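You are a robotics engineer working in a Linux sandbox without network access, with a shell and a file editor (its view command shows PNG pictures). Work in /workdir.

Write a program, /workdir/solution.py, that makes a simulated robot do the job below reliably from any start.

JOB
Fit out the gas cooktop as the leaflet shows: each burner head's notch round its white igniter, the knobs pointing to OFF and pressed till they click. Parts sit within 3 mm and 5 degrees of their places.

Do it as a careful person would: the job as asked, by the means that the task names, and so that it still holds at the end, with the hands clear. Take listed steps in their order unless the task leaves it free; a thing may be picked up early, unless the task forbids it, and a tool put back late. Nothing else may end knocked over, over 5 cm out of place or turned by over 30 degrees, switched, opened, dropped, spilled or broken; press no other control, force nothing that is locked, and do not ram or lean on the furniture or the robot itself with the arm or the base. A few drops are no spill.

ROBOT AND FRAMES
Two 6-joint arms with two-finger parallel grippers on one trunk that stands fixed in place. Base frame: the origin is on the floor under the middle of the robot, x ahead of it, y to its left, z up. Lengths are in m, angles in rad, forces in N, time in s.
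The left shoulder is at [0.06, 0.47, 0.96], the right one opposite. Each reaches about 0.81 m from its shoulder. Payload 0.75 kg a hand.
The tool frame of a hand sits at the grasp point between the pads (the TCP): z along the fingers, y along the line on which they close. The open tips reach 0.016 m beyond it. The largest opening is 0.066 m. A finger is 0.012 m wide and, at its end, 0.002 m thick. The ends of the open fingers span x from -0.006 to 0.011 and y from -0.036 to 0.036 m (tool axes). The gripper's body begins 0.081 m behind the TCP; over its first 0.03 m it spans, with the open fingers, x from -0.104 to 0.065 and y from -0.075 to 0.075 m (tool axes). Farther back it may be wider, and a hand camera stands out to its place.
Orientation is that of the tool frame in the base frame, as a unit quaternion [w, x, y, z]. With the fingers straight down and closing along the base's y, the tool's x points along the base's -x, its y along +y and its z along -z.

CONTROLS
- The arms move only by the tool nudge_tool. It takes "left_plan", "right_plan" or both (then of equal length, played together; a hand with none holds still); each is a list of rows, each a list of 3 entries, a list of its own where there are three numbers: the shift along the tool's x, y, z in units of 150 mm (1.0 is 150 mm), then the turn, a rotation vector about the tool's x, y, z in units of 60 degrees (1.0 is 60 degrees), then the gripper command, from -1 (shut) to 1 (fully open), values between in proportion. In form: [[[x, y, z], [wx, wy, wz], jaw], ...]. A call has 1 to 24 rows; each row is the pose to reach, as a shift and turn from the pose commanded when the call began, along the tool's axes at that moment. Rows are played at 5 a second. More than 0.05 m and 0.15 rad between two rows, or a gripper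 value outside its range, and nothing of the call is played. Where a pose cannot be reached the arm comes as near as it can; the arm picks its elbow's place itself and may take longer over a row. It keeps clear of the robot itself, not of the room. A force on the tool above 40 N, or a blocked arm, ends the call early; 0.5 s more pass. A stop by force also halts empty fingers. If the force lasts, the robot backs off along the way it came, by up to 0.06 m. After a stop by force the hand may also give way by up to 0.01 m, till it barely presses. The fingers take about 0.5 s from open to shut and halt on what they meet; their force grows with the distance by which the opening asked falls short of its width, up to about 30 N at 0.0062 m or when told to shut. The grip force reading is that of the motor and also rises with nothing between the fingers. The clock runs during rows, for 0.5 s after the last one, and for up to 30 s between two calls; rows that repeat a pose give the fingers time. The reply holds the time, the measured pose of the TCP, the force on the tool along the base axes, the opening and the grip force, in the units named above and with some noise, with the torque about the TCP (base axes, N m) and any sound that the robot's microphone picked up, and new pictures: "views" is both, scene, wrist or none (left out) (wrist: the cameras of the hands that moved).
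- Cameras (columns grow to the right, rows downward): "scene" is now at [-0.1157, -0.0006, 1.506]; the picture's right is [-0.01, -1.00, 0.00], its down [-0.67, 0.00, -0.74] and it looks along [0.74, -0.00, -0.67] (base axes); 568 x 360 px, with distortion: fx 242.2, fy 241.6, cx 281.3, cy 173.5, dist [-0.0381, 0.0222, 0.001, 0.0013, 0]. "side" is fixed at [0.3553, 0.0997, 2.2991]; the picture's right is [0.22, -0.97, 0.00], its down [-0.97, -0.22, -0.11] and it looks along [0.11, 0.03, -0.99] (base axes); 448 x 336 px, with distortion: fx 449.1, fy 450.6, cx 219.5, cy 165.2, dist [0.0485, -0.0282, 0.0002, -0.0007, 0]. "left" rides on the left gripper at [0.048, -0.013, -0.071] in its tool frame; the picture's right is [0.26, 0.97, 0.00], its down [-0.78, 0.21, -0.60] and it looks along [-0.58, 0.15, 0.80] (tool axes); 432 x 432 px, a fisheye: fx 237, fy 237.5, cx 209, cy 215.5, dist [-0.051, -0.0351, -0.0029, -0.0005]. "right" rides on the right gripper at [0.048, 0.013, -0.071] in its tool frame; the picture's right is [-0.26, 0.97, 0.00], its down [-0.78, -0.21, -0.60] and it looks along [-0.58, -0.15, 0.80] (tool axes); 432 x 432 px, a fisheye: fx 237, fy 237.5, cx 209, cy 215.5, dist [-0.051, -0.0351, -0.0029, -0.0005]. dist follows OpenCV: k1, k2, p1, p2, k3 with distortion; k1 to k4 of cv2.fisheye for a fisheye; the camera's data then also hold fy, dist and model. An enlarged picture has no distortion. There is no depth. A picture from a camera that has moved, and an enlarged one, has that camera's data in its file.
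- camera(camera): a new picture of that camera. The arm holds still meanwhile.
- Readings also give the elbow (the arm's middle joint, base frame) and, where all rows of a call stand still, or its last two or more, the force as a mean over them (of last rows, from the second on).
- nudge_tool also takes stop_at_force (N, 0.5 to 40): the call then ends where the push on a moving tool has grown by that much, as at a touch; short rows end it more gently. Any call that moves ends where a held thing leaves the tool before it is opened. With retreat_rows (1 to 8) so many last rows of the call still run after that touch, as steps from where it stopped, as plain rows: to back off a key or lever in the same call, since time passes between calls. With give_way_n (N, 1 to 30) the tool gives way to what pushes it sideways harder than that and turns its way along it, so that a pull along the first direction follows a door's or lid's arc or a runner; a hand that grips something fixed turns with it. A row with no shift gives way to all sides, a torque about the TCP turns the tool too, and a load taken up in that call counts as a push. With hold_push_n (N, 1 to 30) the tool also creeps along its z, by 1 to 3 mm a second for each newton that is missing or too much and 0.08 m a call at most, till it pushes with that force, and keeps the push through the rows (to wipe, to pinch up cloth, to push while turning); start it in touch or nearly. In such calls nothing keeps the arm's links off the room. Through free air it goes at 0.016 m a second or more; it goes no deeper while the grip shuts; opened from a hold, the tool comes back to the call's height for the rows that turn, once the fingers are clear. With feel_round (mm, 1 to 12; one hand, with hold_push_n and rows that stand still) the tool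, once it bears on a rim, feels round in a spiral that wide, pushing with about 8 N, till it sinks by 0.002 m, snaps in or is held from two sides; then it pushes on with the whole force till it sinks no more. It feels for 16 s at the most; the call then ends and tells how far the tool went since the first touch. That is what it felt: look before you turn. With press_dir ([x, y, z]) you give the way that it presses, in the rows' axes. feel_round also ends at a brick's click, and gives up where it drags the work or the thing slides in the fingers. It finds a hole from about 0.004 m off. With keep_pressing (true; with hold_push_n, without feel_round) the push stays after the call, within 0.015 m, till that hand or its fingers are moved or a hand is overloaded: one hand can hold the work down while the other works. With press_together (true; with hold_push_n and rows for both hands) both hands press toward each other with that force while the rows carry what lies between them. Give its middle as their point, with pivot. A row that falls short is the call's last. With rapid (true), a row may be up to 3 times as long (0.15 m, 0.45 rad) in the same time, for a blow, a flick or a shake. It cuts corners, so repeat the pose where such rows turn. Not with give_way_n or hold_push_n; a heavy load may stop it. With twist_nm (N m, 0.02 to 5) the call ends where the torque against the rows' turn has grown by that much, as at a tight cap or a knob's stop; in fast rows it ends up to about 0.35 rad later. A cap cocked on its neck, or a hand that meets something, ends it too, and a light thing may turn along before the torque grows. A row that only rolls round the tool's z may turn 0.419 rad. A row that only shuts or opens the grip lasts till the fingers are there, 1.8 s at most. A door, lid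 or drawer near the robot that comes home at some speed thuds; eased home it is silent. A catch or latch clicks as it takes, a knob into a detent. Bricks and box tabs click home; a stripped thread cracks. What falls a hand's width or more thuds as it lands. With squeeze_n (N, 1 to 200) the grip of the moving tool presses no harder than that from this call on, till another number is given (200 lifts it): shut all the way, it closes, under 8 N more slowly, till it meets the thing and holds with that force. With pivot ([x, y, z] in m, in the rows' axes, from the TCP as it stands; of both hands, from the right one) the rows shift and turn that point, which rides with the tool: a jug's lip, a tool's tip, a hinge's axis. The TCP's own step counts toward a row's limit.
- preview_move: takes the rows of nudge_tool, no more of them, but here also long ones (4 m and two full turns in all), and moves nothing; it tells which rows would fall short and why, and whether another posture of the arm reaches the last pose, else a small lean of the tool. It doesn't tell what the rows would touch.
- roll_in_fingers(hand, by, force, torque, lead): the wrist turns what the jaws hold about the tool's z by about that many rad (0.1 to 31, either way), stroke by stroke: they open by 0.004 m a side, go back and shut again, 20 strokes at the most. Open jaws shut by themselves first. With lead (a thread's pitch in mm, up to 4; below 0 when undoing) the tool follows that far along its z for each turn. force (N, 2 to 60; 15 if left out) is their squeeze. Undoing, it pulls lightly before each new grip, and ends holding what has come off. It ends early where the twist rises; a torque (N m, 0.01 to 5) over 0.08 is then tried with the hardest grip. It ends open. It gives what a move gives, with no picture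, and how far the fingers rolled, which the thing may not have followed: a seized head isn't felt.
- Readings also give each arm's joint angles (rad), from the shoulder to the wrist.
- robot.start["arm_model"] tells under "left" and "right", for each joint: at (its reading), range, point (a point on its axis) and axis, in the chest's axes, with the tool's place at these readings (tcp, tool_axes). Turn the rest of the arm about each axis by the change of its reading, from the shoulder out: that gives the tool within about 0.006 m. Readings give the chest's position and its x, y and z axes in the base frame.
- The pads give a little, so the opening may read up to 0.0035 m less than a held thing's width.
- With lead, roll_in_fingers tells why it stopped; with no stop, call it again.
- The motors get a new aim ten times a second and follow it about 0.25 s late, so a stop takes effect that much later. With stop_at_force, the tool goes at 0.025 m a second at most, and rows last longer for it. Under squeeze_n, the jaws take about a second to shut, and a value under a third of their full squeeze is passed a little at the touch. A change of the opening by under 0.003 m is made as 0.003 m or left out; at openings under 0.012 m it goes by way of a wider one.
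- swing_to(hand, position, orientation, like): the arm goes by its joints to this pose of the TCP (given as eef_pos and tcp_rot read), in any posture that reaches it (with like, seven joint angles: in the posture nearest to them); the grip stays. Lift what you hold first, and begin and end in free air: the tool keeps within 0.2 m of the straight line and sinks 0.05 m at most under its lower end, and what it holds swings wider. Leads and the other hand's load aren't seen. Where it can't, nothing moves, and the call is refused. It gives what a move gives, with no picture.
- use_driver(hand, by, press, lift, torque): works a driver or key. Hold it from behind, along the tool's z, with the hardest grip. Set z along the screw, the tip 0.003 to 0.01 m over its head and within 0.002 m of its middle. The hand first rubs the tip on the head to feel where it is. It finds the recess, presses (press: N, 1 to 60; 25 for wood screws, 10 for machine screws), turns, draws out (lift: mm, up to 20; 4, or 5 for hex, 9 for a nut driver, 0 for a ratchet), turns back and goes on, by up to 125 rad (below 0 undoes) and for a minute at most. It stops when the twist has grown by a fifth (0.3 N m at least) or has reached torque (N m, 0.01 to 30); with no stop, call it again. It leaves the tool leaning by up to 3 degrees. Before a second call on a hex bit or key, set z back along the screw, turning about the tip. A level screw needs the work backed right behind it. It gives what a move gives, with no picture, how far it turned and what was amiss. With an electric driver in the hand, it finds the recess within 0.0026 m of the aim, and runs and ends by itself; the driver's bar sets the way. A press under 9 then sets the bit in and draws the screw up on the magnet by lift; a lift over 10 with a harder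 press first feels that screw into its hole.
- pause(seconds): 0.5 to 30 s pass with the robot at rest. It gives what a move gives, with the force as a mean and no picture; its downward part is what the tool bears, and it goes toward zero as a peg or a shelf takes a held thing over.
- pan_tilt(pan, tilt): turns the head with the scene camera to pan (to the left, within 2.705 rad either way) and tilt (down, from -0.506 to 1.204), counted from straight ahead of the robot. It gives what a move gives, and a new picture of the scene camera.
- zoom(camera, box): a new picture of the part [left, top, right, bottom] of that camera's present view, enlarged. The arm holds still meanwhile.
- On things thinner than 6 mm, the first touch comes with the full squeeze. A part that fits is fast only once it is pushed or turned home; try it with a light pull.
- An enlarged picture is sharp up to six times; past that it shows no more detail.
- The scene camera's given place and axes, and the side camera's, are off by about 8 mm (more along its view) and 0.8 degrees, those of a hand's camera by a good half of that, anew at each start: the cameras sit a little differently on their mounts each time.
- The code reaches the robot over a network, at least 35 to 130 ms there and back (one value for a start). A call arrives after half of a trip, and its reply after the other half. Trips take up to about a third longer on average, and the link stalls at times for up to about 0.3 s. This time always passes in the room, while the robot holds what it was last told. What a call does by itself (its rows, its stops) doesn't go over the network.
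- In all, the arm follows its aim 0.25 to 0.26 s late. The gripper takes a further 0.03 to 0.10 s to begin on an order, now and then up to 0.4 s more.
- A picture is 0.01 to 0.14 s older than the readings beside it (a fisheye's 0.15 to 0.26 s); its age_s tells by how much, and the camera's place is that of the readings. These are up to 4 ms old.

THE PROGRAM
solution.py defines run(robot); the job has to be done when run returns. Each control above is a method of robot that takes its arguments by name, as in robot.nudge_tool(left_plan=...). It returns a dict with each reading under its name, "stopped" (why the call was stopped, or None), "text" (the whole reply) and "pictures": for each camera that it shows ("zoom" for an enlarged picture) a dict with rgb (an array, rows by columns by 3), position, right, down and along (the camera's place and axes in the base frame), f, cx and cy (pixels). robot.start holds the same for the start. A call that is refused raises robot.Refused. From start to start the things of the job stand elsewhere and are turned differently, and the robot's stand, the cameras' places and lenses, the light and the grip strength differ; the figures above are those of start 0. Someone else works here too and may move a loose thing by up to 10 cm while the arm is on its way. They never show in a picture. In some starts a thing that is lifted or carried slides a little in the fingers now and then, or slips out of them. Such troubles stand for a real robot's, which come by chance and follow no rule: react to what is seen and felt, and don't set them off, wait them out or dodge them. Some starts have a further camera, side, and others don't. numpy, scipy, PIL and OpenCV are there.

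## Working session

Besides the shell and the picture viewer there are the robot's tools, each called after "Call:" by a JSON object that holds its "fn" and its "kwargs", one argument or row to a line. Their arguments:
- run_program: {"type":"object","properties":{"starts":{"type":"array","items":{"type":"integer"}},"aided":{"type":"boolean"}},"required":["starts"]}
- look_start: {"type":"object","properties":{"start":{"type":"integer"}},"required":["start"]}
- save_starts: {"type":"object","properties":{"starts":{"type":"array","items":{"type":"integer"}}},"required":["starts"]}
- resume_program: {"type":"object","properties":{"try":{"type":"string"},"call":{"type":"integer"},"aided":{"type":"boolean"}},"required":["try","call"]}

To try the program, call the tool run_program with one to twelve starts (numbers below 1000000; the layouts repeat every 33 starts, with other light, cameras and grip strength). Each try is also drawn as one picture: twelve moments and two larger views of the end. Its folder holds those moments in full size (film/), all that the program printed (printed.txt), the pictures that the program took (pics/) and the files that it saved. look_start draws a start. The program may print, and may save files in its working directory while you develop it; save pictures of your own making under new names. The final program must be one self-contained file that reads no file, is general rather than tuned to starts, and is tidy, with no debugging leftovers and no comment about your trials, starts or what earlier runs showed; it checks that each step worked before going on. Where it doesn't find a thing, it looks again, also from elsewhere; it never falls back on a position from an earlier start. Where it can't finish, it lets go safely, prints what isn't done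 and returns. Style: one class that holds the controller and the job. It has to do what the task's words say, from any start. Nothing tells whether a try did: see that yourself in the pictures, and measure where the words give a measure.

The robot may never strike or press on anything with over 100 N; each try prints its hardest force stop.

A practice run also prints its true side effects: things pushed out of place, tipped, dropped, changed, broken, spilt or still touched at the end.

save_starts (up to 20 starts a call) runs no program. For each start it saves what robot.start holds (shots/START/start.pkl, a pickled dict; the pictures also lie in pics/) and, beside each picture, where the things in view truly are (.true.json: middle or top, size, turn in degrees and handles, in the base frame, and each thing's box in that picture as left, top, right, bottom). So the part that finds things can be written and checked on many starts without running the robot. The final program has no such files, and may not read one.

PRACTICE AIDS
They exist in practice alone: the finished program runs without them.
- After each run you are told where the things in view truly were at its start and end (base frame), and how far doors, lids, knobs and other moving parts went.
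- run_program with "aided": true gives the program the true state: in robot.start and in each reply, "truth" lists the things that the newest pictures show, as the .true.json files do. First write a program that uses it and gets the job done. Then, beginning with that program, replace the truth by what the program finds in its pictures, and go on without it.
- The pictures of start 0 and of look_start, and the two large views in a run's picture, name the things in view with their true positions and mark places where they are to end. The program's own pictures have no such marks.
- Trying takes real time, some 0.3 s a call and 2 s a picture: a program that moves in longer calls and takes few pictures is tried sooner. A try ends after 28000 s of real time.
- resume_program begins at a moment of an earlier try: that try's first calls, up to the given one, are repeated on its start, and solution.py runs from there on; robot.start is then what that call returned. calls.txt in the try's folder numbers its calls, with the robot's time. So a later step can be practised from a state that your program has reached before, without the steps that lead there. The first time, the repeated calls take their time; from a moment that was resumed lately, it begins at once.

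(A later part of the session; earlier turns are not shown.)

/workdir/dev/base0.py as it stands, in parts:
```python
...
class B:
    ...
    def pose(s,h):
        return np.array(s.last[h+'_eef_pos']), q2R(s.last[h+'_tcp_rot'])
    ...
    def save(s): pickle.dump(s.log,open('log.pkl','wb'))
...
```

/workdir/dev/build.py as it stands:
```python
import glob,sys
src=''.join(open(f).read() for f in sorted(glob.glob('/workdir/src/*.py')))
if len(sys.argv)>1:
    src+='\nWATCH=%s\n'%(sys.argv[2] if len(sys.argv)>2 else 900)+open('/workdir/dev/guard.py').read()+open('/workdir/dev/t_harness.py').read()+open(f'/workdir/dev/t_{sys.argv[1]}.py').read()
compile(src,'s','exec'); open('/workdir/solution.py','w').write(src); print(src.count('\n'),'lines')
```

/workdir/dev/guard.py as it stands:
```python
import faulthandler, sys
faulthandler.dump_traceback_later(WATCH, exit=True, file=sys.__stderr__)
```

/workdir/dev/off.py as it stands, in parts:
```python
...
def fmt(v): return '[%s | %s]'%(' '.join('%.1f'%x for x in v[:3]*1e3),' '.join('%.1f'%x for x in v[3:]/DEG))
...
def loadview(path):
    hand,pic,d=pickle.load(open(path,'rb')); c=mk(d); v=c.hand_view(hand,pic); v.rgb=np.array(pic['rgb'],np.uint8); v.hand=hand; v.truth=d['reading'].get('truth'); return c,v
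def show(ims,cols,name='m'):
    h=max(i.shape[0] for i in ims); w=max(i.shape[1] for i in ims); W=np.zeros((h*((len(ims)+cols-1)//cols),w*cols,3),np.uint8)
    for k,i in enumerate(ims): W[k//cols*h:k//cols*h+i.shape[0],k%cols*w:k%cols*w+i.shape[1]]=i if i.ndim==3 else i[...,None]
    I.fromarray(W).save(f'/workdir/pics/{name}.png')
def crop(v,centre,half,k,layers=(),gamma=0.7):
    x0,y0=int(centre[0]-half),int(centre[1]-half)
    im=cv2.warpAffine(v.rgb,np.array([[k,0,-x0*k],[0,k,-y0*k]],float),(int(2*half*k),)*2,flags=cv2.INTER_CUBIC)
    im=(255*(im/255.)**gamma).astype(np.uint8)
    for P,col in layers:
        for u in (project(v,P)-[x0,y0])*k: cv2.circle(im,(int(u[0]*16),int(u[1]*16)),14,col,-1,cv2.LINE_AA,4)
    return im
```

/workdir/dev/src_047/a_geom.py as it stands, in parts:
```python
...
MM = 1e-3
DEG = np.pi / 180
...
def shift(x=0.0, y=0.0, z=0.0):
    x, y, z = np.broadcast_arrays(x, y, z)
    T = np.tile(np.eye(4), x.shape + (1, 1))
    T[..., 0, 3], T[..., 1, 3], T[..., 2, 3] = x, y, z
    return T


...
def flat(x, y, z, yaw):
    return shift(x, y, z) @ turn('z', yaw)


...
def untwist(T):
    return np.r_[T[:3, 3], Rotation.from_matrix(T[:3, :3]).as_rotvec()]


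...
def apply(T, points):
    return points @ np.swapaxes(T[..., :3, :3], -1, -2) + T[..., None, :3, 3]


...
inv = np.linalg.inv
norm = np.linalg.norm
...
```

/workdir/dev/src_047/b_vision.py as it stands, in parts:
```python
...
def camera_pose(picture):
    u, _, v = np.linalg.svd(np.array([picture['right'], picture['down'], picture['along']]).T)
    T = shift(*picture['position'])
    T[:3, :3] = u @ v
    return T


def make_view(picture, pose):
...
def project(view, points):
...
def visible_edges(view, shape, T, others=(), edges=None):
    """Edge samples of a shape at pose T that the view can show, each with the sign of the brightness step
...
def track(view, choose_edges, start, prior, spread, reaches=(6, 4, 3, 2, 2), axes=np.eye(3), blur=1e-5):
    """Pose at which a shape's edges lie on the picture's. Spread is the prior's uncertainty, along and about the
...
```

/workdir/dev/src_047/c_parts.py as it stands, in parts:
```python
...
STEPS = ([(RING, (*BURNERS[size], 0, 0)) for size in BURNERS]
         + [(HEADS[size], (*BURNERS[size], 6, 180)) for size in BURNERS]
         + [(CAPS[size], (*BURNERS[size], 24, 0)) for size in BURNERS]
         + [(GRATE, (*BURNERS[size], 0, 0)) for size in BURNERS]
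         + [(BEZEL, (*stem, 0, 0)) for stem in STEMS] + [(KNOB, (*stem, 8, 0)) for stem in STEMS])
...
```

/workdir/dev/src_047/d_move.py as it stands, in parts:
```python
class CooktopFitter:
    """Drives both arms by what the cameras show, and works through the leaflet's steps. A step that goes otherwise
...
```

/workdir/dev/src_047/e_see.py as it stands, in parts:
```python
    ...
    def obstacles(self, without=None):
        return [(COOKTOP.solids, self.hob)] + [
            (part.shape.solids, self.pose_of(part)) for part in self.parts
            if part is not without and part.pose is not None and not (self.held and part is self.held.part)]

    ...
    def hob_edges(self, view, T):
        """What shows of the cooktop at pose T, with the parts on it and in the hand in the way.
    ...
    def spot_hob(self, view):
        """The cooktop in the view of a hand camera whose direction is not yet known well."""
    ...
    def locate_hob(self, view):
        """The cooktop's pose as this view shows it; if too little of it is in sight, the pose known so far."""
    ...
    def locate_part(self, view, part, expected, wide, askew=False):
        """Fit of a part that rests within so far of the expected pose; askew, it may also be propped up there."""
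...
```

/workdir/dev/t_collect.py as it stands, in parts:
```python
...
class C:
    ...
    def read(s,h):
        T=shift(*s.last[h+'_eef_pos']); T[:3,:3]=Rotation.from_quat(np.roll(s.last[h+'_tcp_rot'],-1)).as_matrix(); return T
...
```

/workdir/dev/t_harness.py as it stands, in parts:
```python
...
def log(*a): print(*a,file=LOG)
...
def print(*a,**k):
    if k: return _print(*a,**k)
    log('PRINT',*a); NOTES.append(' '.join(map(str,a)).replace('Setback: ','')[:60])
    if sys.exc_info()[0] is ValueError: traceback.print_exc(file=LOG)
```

View /workdir/pics/m.png

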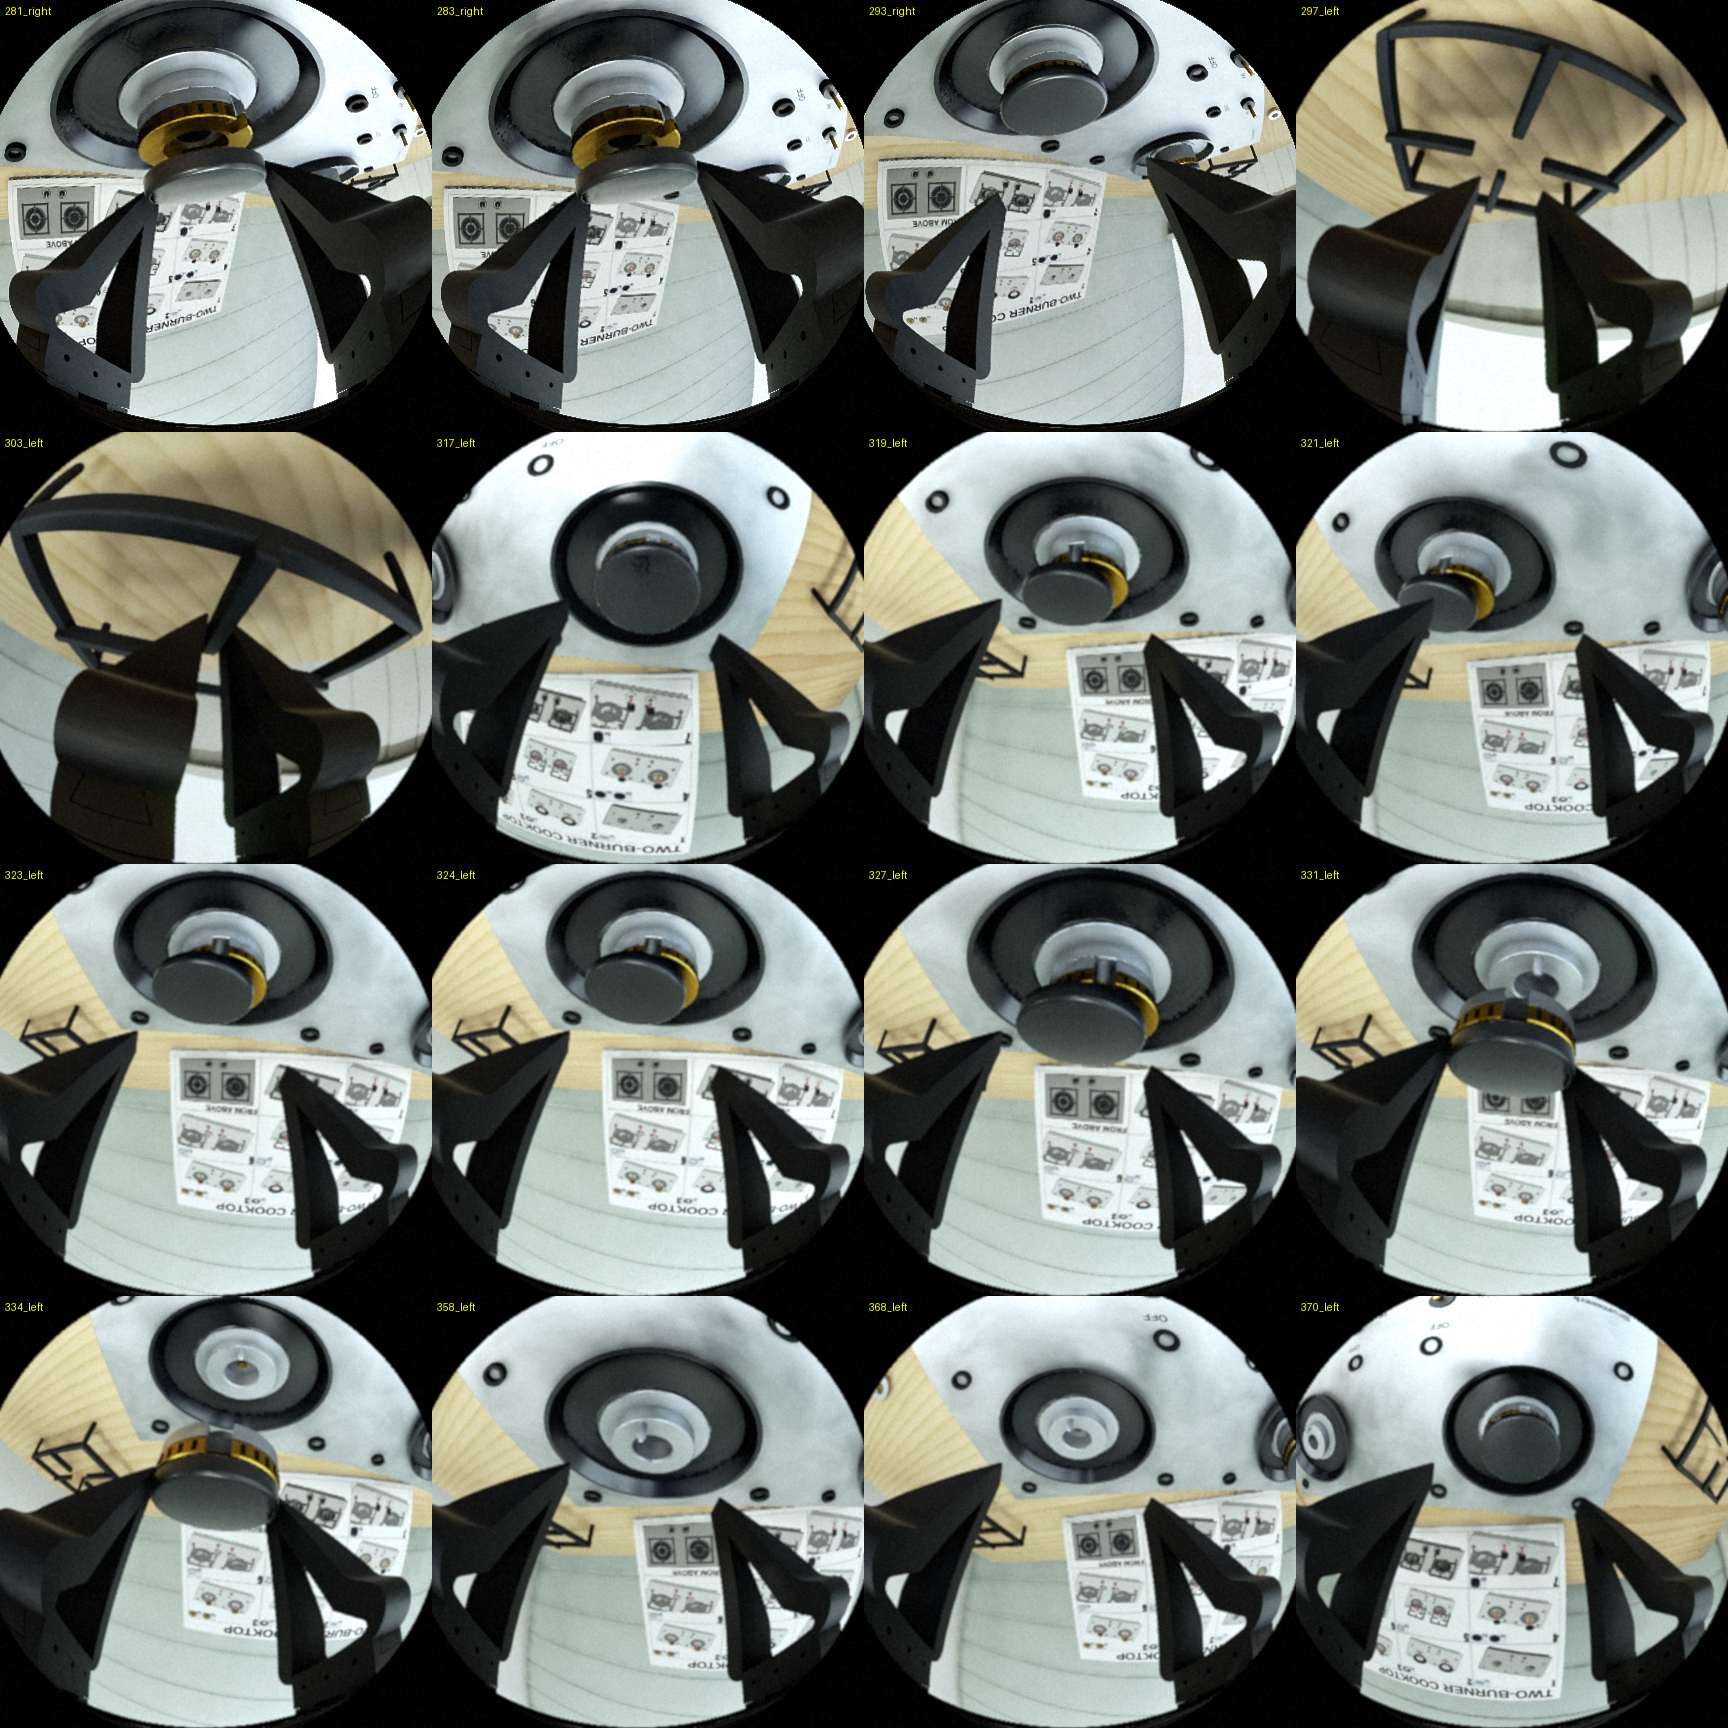

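```bash
cd /workdir; cat > /tmp/m500.py <<'EOF'
exec(open('/workdir/dev/off.py').read())
ims=[]
def load(n):
    p=json.load(open(f'/workdir/runs/049_start500/pics/{n}.json')); p['rgb']=np.array(I.open(f'/workdir/runs/049_start500/pics/{n}.png').convert('RGB')); return p
for n in ('281_right','283_right','293_right','319_left','324_left','327_left'):
    p=load(n)
    c=CooktopFitter.__new__(CooktopFitter); c.hob=flat(.601,.137,.786,-12.3*DEG); c.held=None
    c.parts=[Record(shape=shape, place=flat(x*MM,y*MM,z*MM,yaw*DEG),last=None,fitted=True) for shape,(x,y,z,yaw) in STEPS[:6]]
    for q in c.parts: q.pose=q.place
    v=make_view(p,camera_pose(p)); v.rgb=p['rgb']; f=c.spot_hob(v); c.hob=f.pose
    f=track(v,lambda T:c.hob_edges(v,T),f.pose,f.pose,[.004]*3+[.02]*3); c.hob=f.pose
    part=c.parts[5]; G=c.hob@part.place
    eye=(inv(G)@v.pose)[:3,3]
    g=c.locate_part(v,part,G,0.009,True)
    print(n,'hob support %.2f (%d)'%(f.support,f.count),'eye',eye*1e3,'cap',fmt(untwist(inv(G)@g.pose)),'%.2f'%g.support)
    for st in ((0,0,0),(-2,-7,5.8),(0,-5,5.8),(-3,-8,5.8),(0,0,5.8),(0,-3,3)):
        T=G@shift(*np.array(st)*MM); others=c.obstacles(part)
        h=track(v,lambda T:visible_edges(v,part.shape,T,others),T,T,[0.01,0.01,0.003,0.1,0.1,0.1],(5,4,3,2,2,2),blur=part.shape.blur)
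        print('    from',st,fmt(untwist(inv(G)@h.pose)),'%.2f %d'%(h.support,h.count))
    E=visible_edges(v,part.shape,G); Hd=c.parts[3]; E2=visible_edges(v,Hd.shape,c.hob@Hd.place)
    ims.append(crop(v,project(v,G[:3,3]),85,3.2,[(apply(G,E[:,:3]),(255,0,255)),(apply(c.hob@Hd.place,E2[:,:3]),(0,255,0))]))
show(ims,3)
EOF
timeout 200 python3 /tmp/m500.py
```

```text
281_right hob support 0.80 (128) eye [-59.16 -71.76  50.79] cap [-0.0 -0.5 -0.3 | 0.1 -0.1 0.0] 0.45
    from (0, 0, 0) [-0.4 -0.6 0.5 | 1.7 -0.5 -0.0] 0.53 49
    from (-2, -7, 5.8) [-3.5 -8.4 5.4 | -2.3 -0.5 0.0] 0.34 30
    from (0, -5, 5.8) [-2.7 -7.9 5.8 | -4.8 4.2 0.0] 0.34 29
    from (-3, -8, 5.8) [-3.6 -8.5 5.2 | -2.1 0.5 -0.0] 0.37 33
    from (0, 0, 5.8) [-1.8 -0.3 7.5 | 1.0 -0.6 -0.0] 0.45 41
    from (0, -3, 3) [-2.0 -5.1 2.8 | -1.8 1.2 -0.0] 0.36 33
283_right hob support 0.86 (155) eye [-60.95 -72.25  58.21] cap [-0.3 -0.6 -0.5 | -0.0 0.1 -0.0] 0.40
    from (0, 0, 0) [-1.6 -1.3 -0.3 | -0.8 2.4 0.0] 0.38 34
    from (-2, -7, 5.8) [-2.8 -7.4 6.5 | -0.8 -1.8 -0.0] 0.35 31
    from (0, -5, 5.8) [-3.9 -8.8 7.9 | -1.4 1.5 0.0] 0.21 19
    from (-3, -8, 5.8) [-3.7 -8.4 6.6 | -1.2 -3.6 -0.0] 0.36 33
    from (0, 0, 5.8) [-0.8 -0.9 6.3 | -1.7 -0.9 -0.0] 0.31 28
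    from (0, -3, 3) [1.0 -0.0 1.6 | 1.5 -2.3 -0.0] 0.34 31
293_right hob support 0.96 (208) eye [-63.48 -77.46  82.51] cap [-4.3 -5.1 4.2 | 0.2 0.2 0.0] 0.81
    from (0, 0, 0) [-3.2 -4.4 4.1 | -0.2 2.2 -0.0] 0.66 60
    from (-2, -7, 5.8) [-5.1 -7.2 6.1 | 0.7 3.1 -0.0] 0.58 52
    from (0, -5, 5.8) [-2.0 -4.3 6.0 | 2.0 -0.1 0.0] 0.29 26
    from (-3, -8, 5.8) [-5.7 -9.5 7.4 | -0.2 3.4 0.0] 0.54 49
    from (0, 0, 5.8) [-2.5 -3.9 6.1 | -7.9 1.2 -0.1] 0.49 45
    from (0, -3, 3) [-3.9 -5.2 4.8 | -0.3 2.2 -0.0] 0.66 60
319_left hob support 0.88 (127) eye [-103.06   30.86   90.99] cap [0.4 -9.2 1.1 | -0.1 -0.1 0.0] 0.80
    from (0, 0, 0) [-8.0 -1.4 7.9 | -6.5 6.0 0.0] 0.46 41
    from (-2, -7, 5.8) [-4.0 -7.4 5.2 | 0.6 1.9 -0.0] 0.61 56
    from (0, -5, 5.8) [-5.9 -3.5 8.1 | -1.7 7.5 0.0] 0.40 37
    from (-3, -8, 5.8) [-7.2 -6.8 7.2 | 1.4 2.7 0.0] 0.58 53
    from (0, 0, 5.8) [-10.7 -0.1 11.3 | -3.3 9.5 0.0] 0.37 34
    from (0, -3, 3) [-5.6 -4.7 6.4 | -3.4 4.1 -0.0] 0.38 34
324_left hob support 0.88 (97) eye [-94.67  10.1   90.  ] cap [2.0 -8.2 0.4 | 0.0 0.1 0.0] 0.52
    from (0, 0, 0) [0.5 -0.2 1.0 | 1.3 -0.7 -0.0] 0.32 29
    from (-2, -7, 5.8) [-3.9 -7.8 4.7 | 1.1 1.6 -0.0] 0.54 49
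    from (0, -5, 5.8) [-4.4 -6.7 6.9 | 2.8 6.8 0.0] 0.45 41
    from (-3, -8, 5.8) [-3.9 -7.7 4.2 | 1.7 -0.9 -0.0] 0.64 58
    from (0, 0, 5.8) [-6.2 -1.9 8.1 | -6.9 8.9 -0.0] 0.28 25
    from (0, -3, 3) [-6.5 -4.6 6.4 | -5.5 4.2 -0.0] 0.40 36
327_left hob support 0.84 (78) eye [-83.57  -2.04  62.8 ] cap [-10.8 -4.5 9.6 | 1.3 2.6 0.2] 0.52
    from (0, 0, 0) [-3.7 -3.6 4.5 | -8.3 0.6 -0.0] 0.32 28
    from (-2, -7, 5.8) [-4.0 -7.5 5.8 | 3.3 -0.6 0.0] 0.58 52
    from (0, -5, 5.8) [0.3 -5.9 4.2 | 0.8 -1.1 0.0] 0.41 37
    from (-3, -8, 5.8) [-3.9 -7.5 5.8 | 3.3 -0.6 0.0] 0.58 52
    from (0, 0, 5.8) [-4.1 -1.0 7.4 | -3.2 3.8 -0.0] 0.23 21
    from (0, -3, 3) [-1.4 -4.7 4.3 | -0.3 -2.3 -0.0] 0.28 25
```

View /workdir/pics/m.png

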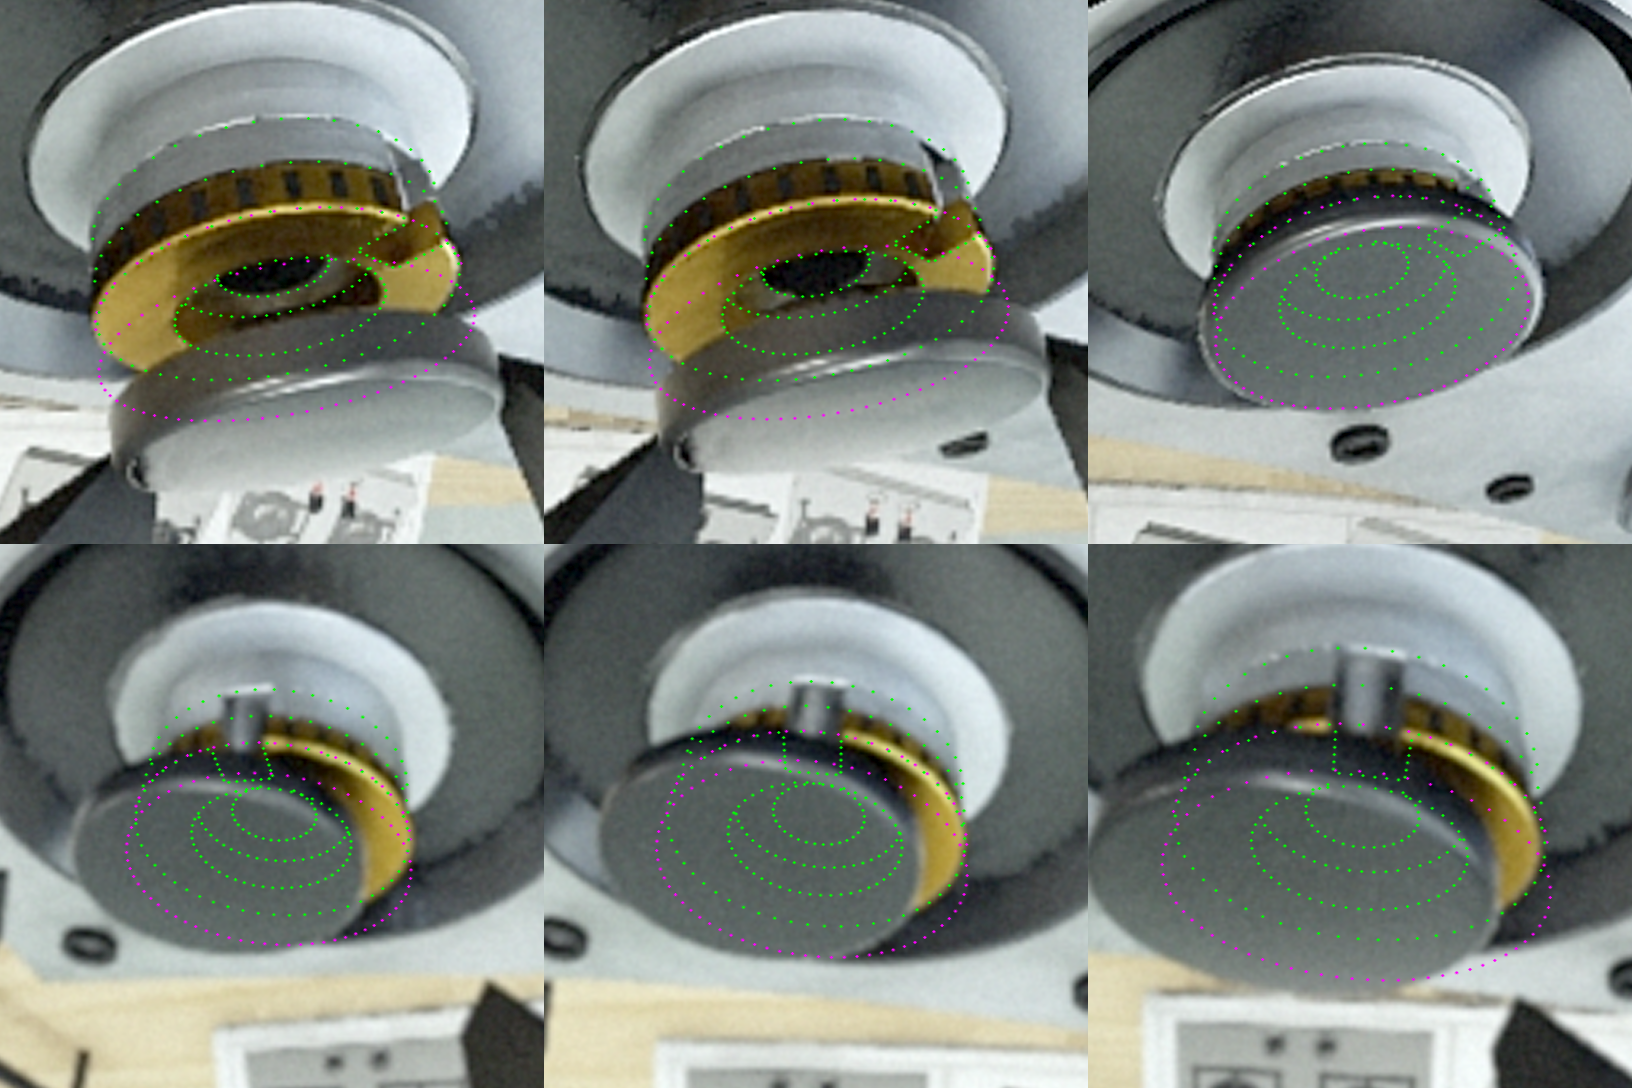

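```bash
cd /workdir; timeout 60 python3 - <<'EOF'
import PIL.Image as I, PIL.ImageDraw as D
ns='272_right 274_right 279_right 281_right 283_right 240_left 248_left 251_left'.split()
W=I.new('RGB',(560*3,440*3))
for k,n in enumerate(ns):
    im=I.open(f'runs/049_start500/pics/{n}.png').convert('RGB').crop((70,60,350,280)).resize((560,440),I.BICUBIC).point(lambda v:255*(v/255)**.7); D.Draw(im).text((5,5),n,fill=(255,0,0)); W.paste(im,(k%3*560,k//3*440))
W.save('pics/m.png')
EOF
grep -h -A1 "LIFTED\|held" runs/046*/log.txt runs/044*/log.txt | head -0; timeout 60 python3 - <<'EOF'
import glob,re,numpy as np
# held-cap changes and insert results in earlier runs
for f in sorted(glob.glob('/workdir/runs/04[0-7]*/log.txt')):
    cur=None
    for l in open(f):
        if l.startswith('PLAN'): cur=l.split()
        if cur and 'cap' in cur and ('INSERT' in l and 'False' in l or 'BAD' in l or 'STOP' in l): print(f[14:27],cur[2:8],l.strip()[:170])
EOF
```

```text
041_start14/l ['small', 'burner', 'cap', 'left', 'lean', '35'] 228 INSERT small burner cap False [2.7 0.2 4.2 | 0.2 -0.6 0.0] TRUE (0.7 -1.1 3.0 tilt 2 yaw 0)
041_start15/l ['large', 'burner', 'cap', 'left', 'lean', '9'] 176 INSPECT large burner cap BAD [1.0 -1.2 3.2 | -1.4 -1.8 -0.0] TRUE (-1.3 -1.1 -0.0 tilt 0 yaw 0)
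044_start21/l ['small', 'burner', 'cap', 'left', 'lean', '9'] 225 INSPECT small burner cap BAD [-1.4 0.1 2.4 | 3.1 -3.6 -0.1] TRUE None
045_start115/ ['large', 'burner', 'cap', 'left', 'lean', '0'] 88 STOP stopped in row 1 (left hand): the held thing left the tool; the commanded pose is now the measured one
045_start115/ ['large', 'burner', 'cap', 'left', 'lean', '35'] 340 INSERT large burner cap False [-0.8 2.2 5.7 | 0.7 0.4 0.1] TRUE (-1.6 0.2 -0.0 tilt 0 yaw 0)
045_start115/ ['large', 'burner', 'cap', 'left', 'lean', '35'] 352 INSERT large burner cap False [0.3 1.0 6.8 | 1.0 -0.1 0.0] TRUE (1.1 3.7 6.0 tilt 1 yaw 0)
045_start115/ ['large', 'burner', 'cap', 'left', 'lean', '35'] 366 INSERT large burner cap False [-1.5 3.3 6.0 | 0.8 0.3 -0.1] TRUE (-4.0 3.7 6.0 tilt 1 yaw 0)
045_start58/l ['large', 'burner', 'cap', 'left', 'lean', '17'] 243 STOP stopped in row 12 (left hand): the held thing left the tool; the commanded pose is now the measured one
045_start70/l ['large', 'burner', 'cap', 'left', 'lean', '17'] 167 STOP stopped in row 20 (left hand): the held thing left the tool; the commanded pose is now the measured one
047_start181/ ['small', 'burner', 'cap', 'left', 'lean', '9'] 313 STOP stopped in row 4 (left hand): the held thing left the tool; the commanded pose is now the measured one
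```

View /workdir/pics/m.png

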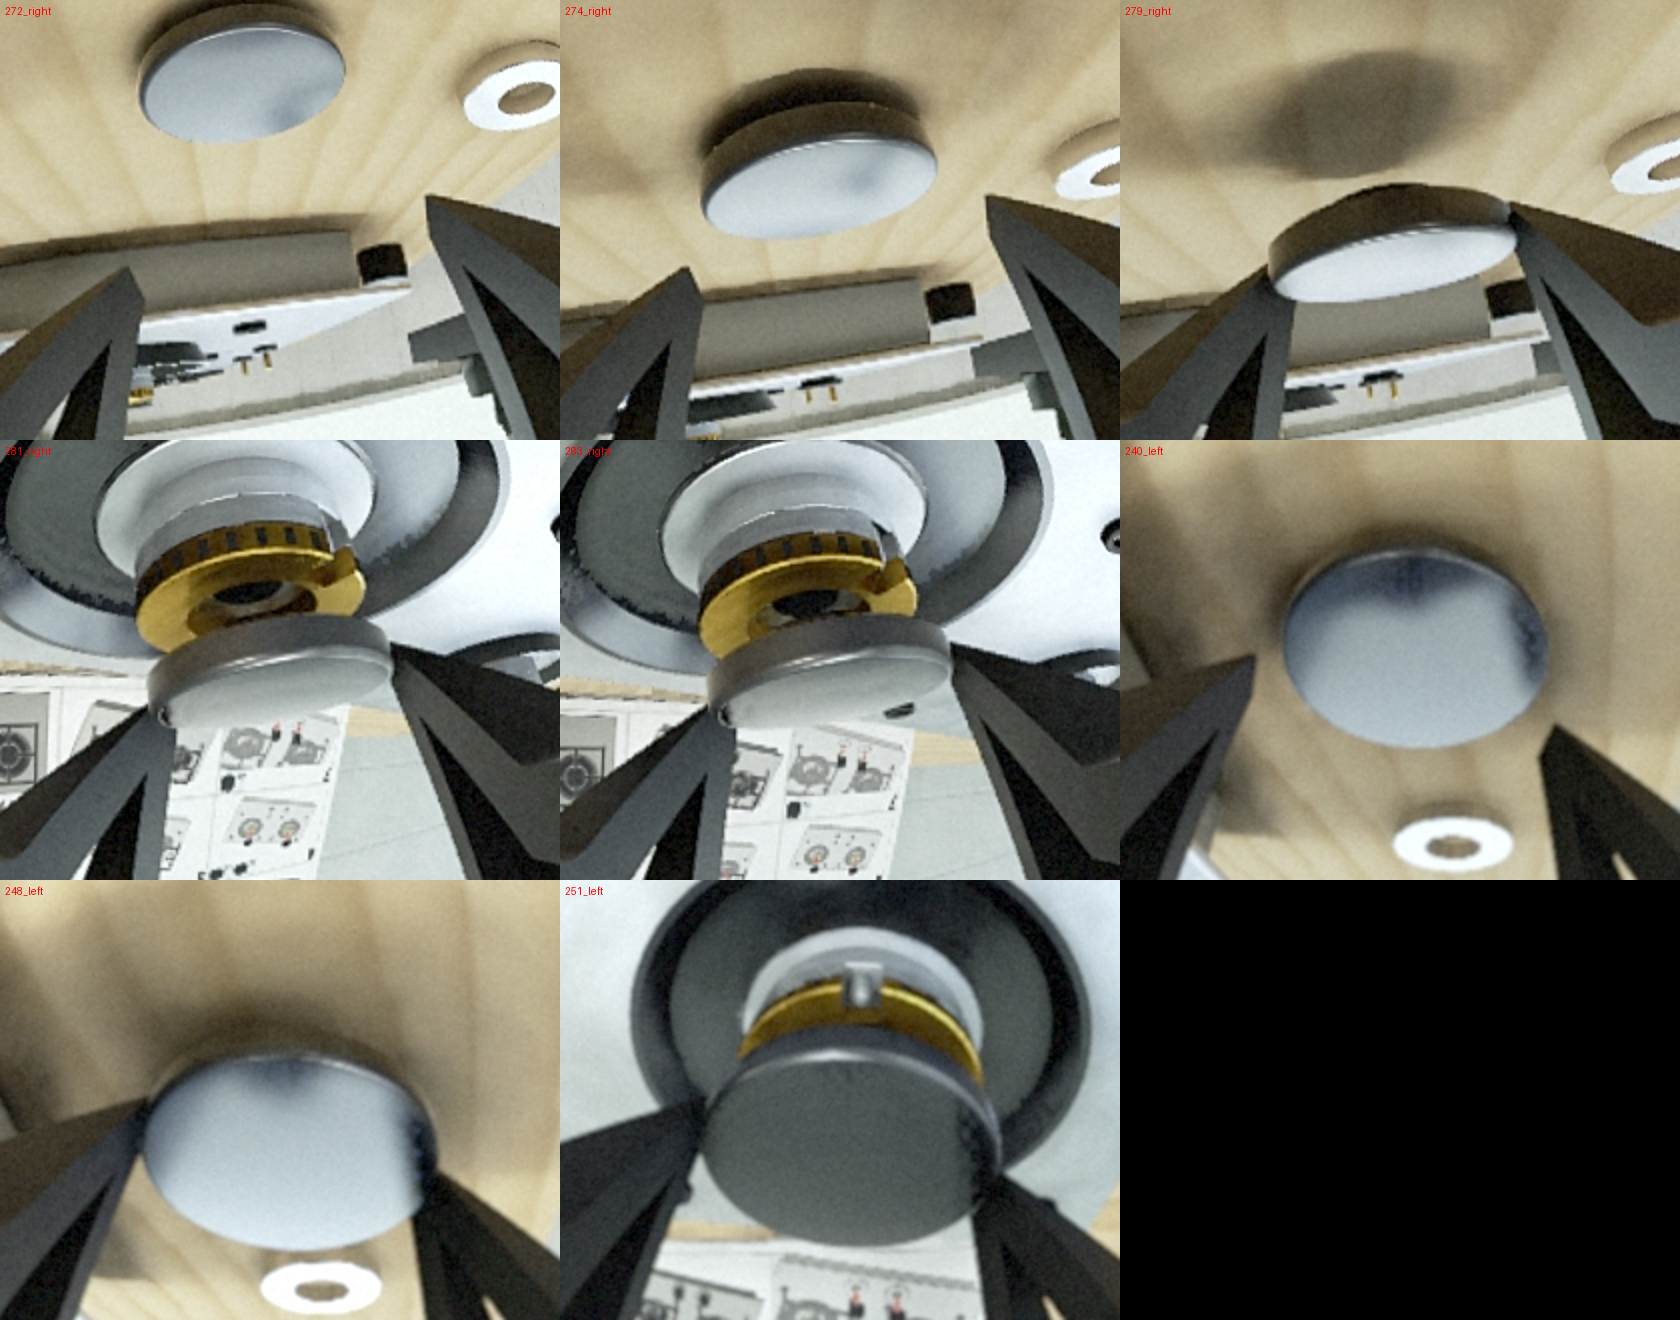

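```bash
cd /workdir; cat > /tmp/p1.py <<'EOF'
exec(open('/workdir/dev/off.py').read())
import re
def perch(c,v,part,G,fit):
    ray=(v.pose-fit.pose)[:3,3]
    return c.locate_part(v,part,flat(*(fit.pose[:3,3]+ray*(G[2,3]+part.shape.depth-fit.pose[2,3])/ray[2]),0),0.0015), ray
for f in sorted(glob.glob('/workdir/runs/04[0-7]*/log.txt')):
    for l in open(f):
        m=re.match(r'(\d+) INSPECT (\w+ burner cap) (\w+) .*TRUE (.*)',l)
        if not m: continue
        p=os.path.dirname(f)+f'/view_{m[1]}.pkl'
        if not os.path.exists(p): continue
        c,v=loadview(p); part=[q for q in c.parts if q.shape.name==m[2]][0]
        try: hob=c.locate_hob(v)
        except RuntimeError: continue
        G=hob@part.place; fit=c.locate_part(v,part,G,0.009,True); g,ray=perch(c,v,part,G,fit)
        print(f[14:27],m[1],m[2][:5],'grate' if any(q.fitted for q in c.parts[6:8]) else '-','el %.0f'%(np.arcsin(ray[2]/norm(ray))/DEG),fmt(untwist(inv(G)@fit.pose)),'%.2f'%fit.support,fmt(untwist(inv(G)@g.pose))[:18],'%.2f'%g.support,'D %.2f'%(g.support-fit.support),m[4],flush=True)
EOF
(timeout 400 python3 /tmp/p1.py > /tmp/p1.txt 2>&1 &) ; python3 dev/build.py b 6000
```

```text
1898 lines
```

Call:
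{"fn": "run_program", "kwargs": {
  "starts": [500],
  "aided": true
}}

```text
start 500: the program ran to its end; ended at 1027 s after 616 calls; force stops 0; side effects: none; picture: runs/050_start500/film.png
truly, at the start (base frame, m): gas cooktop middle [0.645, 0.111, 0.777], turned -93.0 degrees; drip ring middle [0.45, 0.546, 0.747], turned -96.0 degrees; large burner head middle [0.406, -0.096, 0.752], turned 14.0 degrees; large burner cap middle [0.436, 0.298, 0.747], turned -85.0 degrees; burner grate middle [0.662, 0.58, 0.765], turned -43.0 degrees; knob bezel middle [0.445, 0.4, 0.744], turned -121.0 degrees; drip ring middle [0.489, -0.351, 0.747], turned -30.0 degrees; small burner head middle [0.572, 0.414, 0.752], turned -85.0 degrees; small burner cap middle [0.509, -0.203, 0.747], turned -69.0 degrees; burner grate middle [0.747, -0.295, 0.765], turned -93.0 degrees; knob bezel middle [0.414, -0.191, 0.744], turned -86.0 degrees; control knob middle [0.406, 0.022, 0.752], turned 57.0 degrees; control knob middle [0.423, 0.114, 0.752], turned 95.0 degrees
truly, at the end (base frame, m): gas cooktop middle [0.637, 0.117, 0.777], turned -92.0 degrees; drip ring middle [0.67, 0.233, 0.793], turned 159.0 degrees; large burner head middle [0.67, 0.234, 0.804], turned -93.0 degrees; large burner cap middle [0.669, 0.233, 0.817], turned -148.0 degrees; burner grate middle [0.669, 0.233, 0.811], turned -92.0 degrees; knob bezel middle [0.54, 0.167, 0.79], turned -125.0 degrees; drip ring middle [0.659, -0.001, 0.793], turned 84.0 degrees; small burner head middle [0.66, -0.001, 0.804], turned -92.0 degrees; small burner cap middle [0.659, -0.001, 0.817], turned -117.0 degrees; burner grate middle [0.659, -0.002, 0.811], turned 88.0 degrees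; knob bezel middle [0.535, 0.077, 0.79], turned -165.0 degrees; control knob middle [0.539, 0.166, 0.807], turned -91.0 degrees; control knob middle [0.535, 0.077, 0.807], turned -93.0 degrees
['stopped in row 8 (left hand): the held thing left the tool; ', 'stopped in row 4 (left hand): the held thing left the tool; ', 'The cooktop is fitted out.']
```

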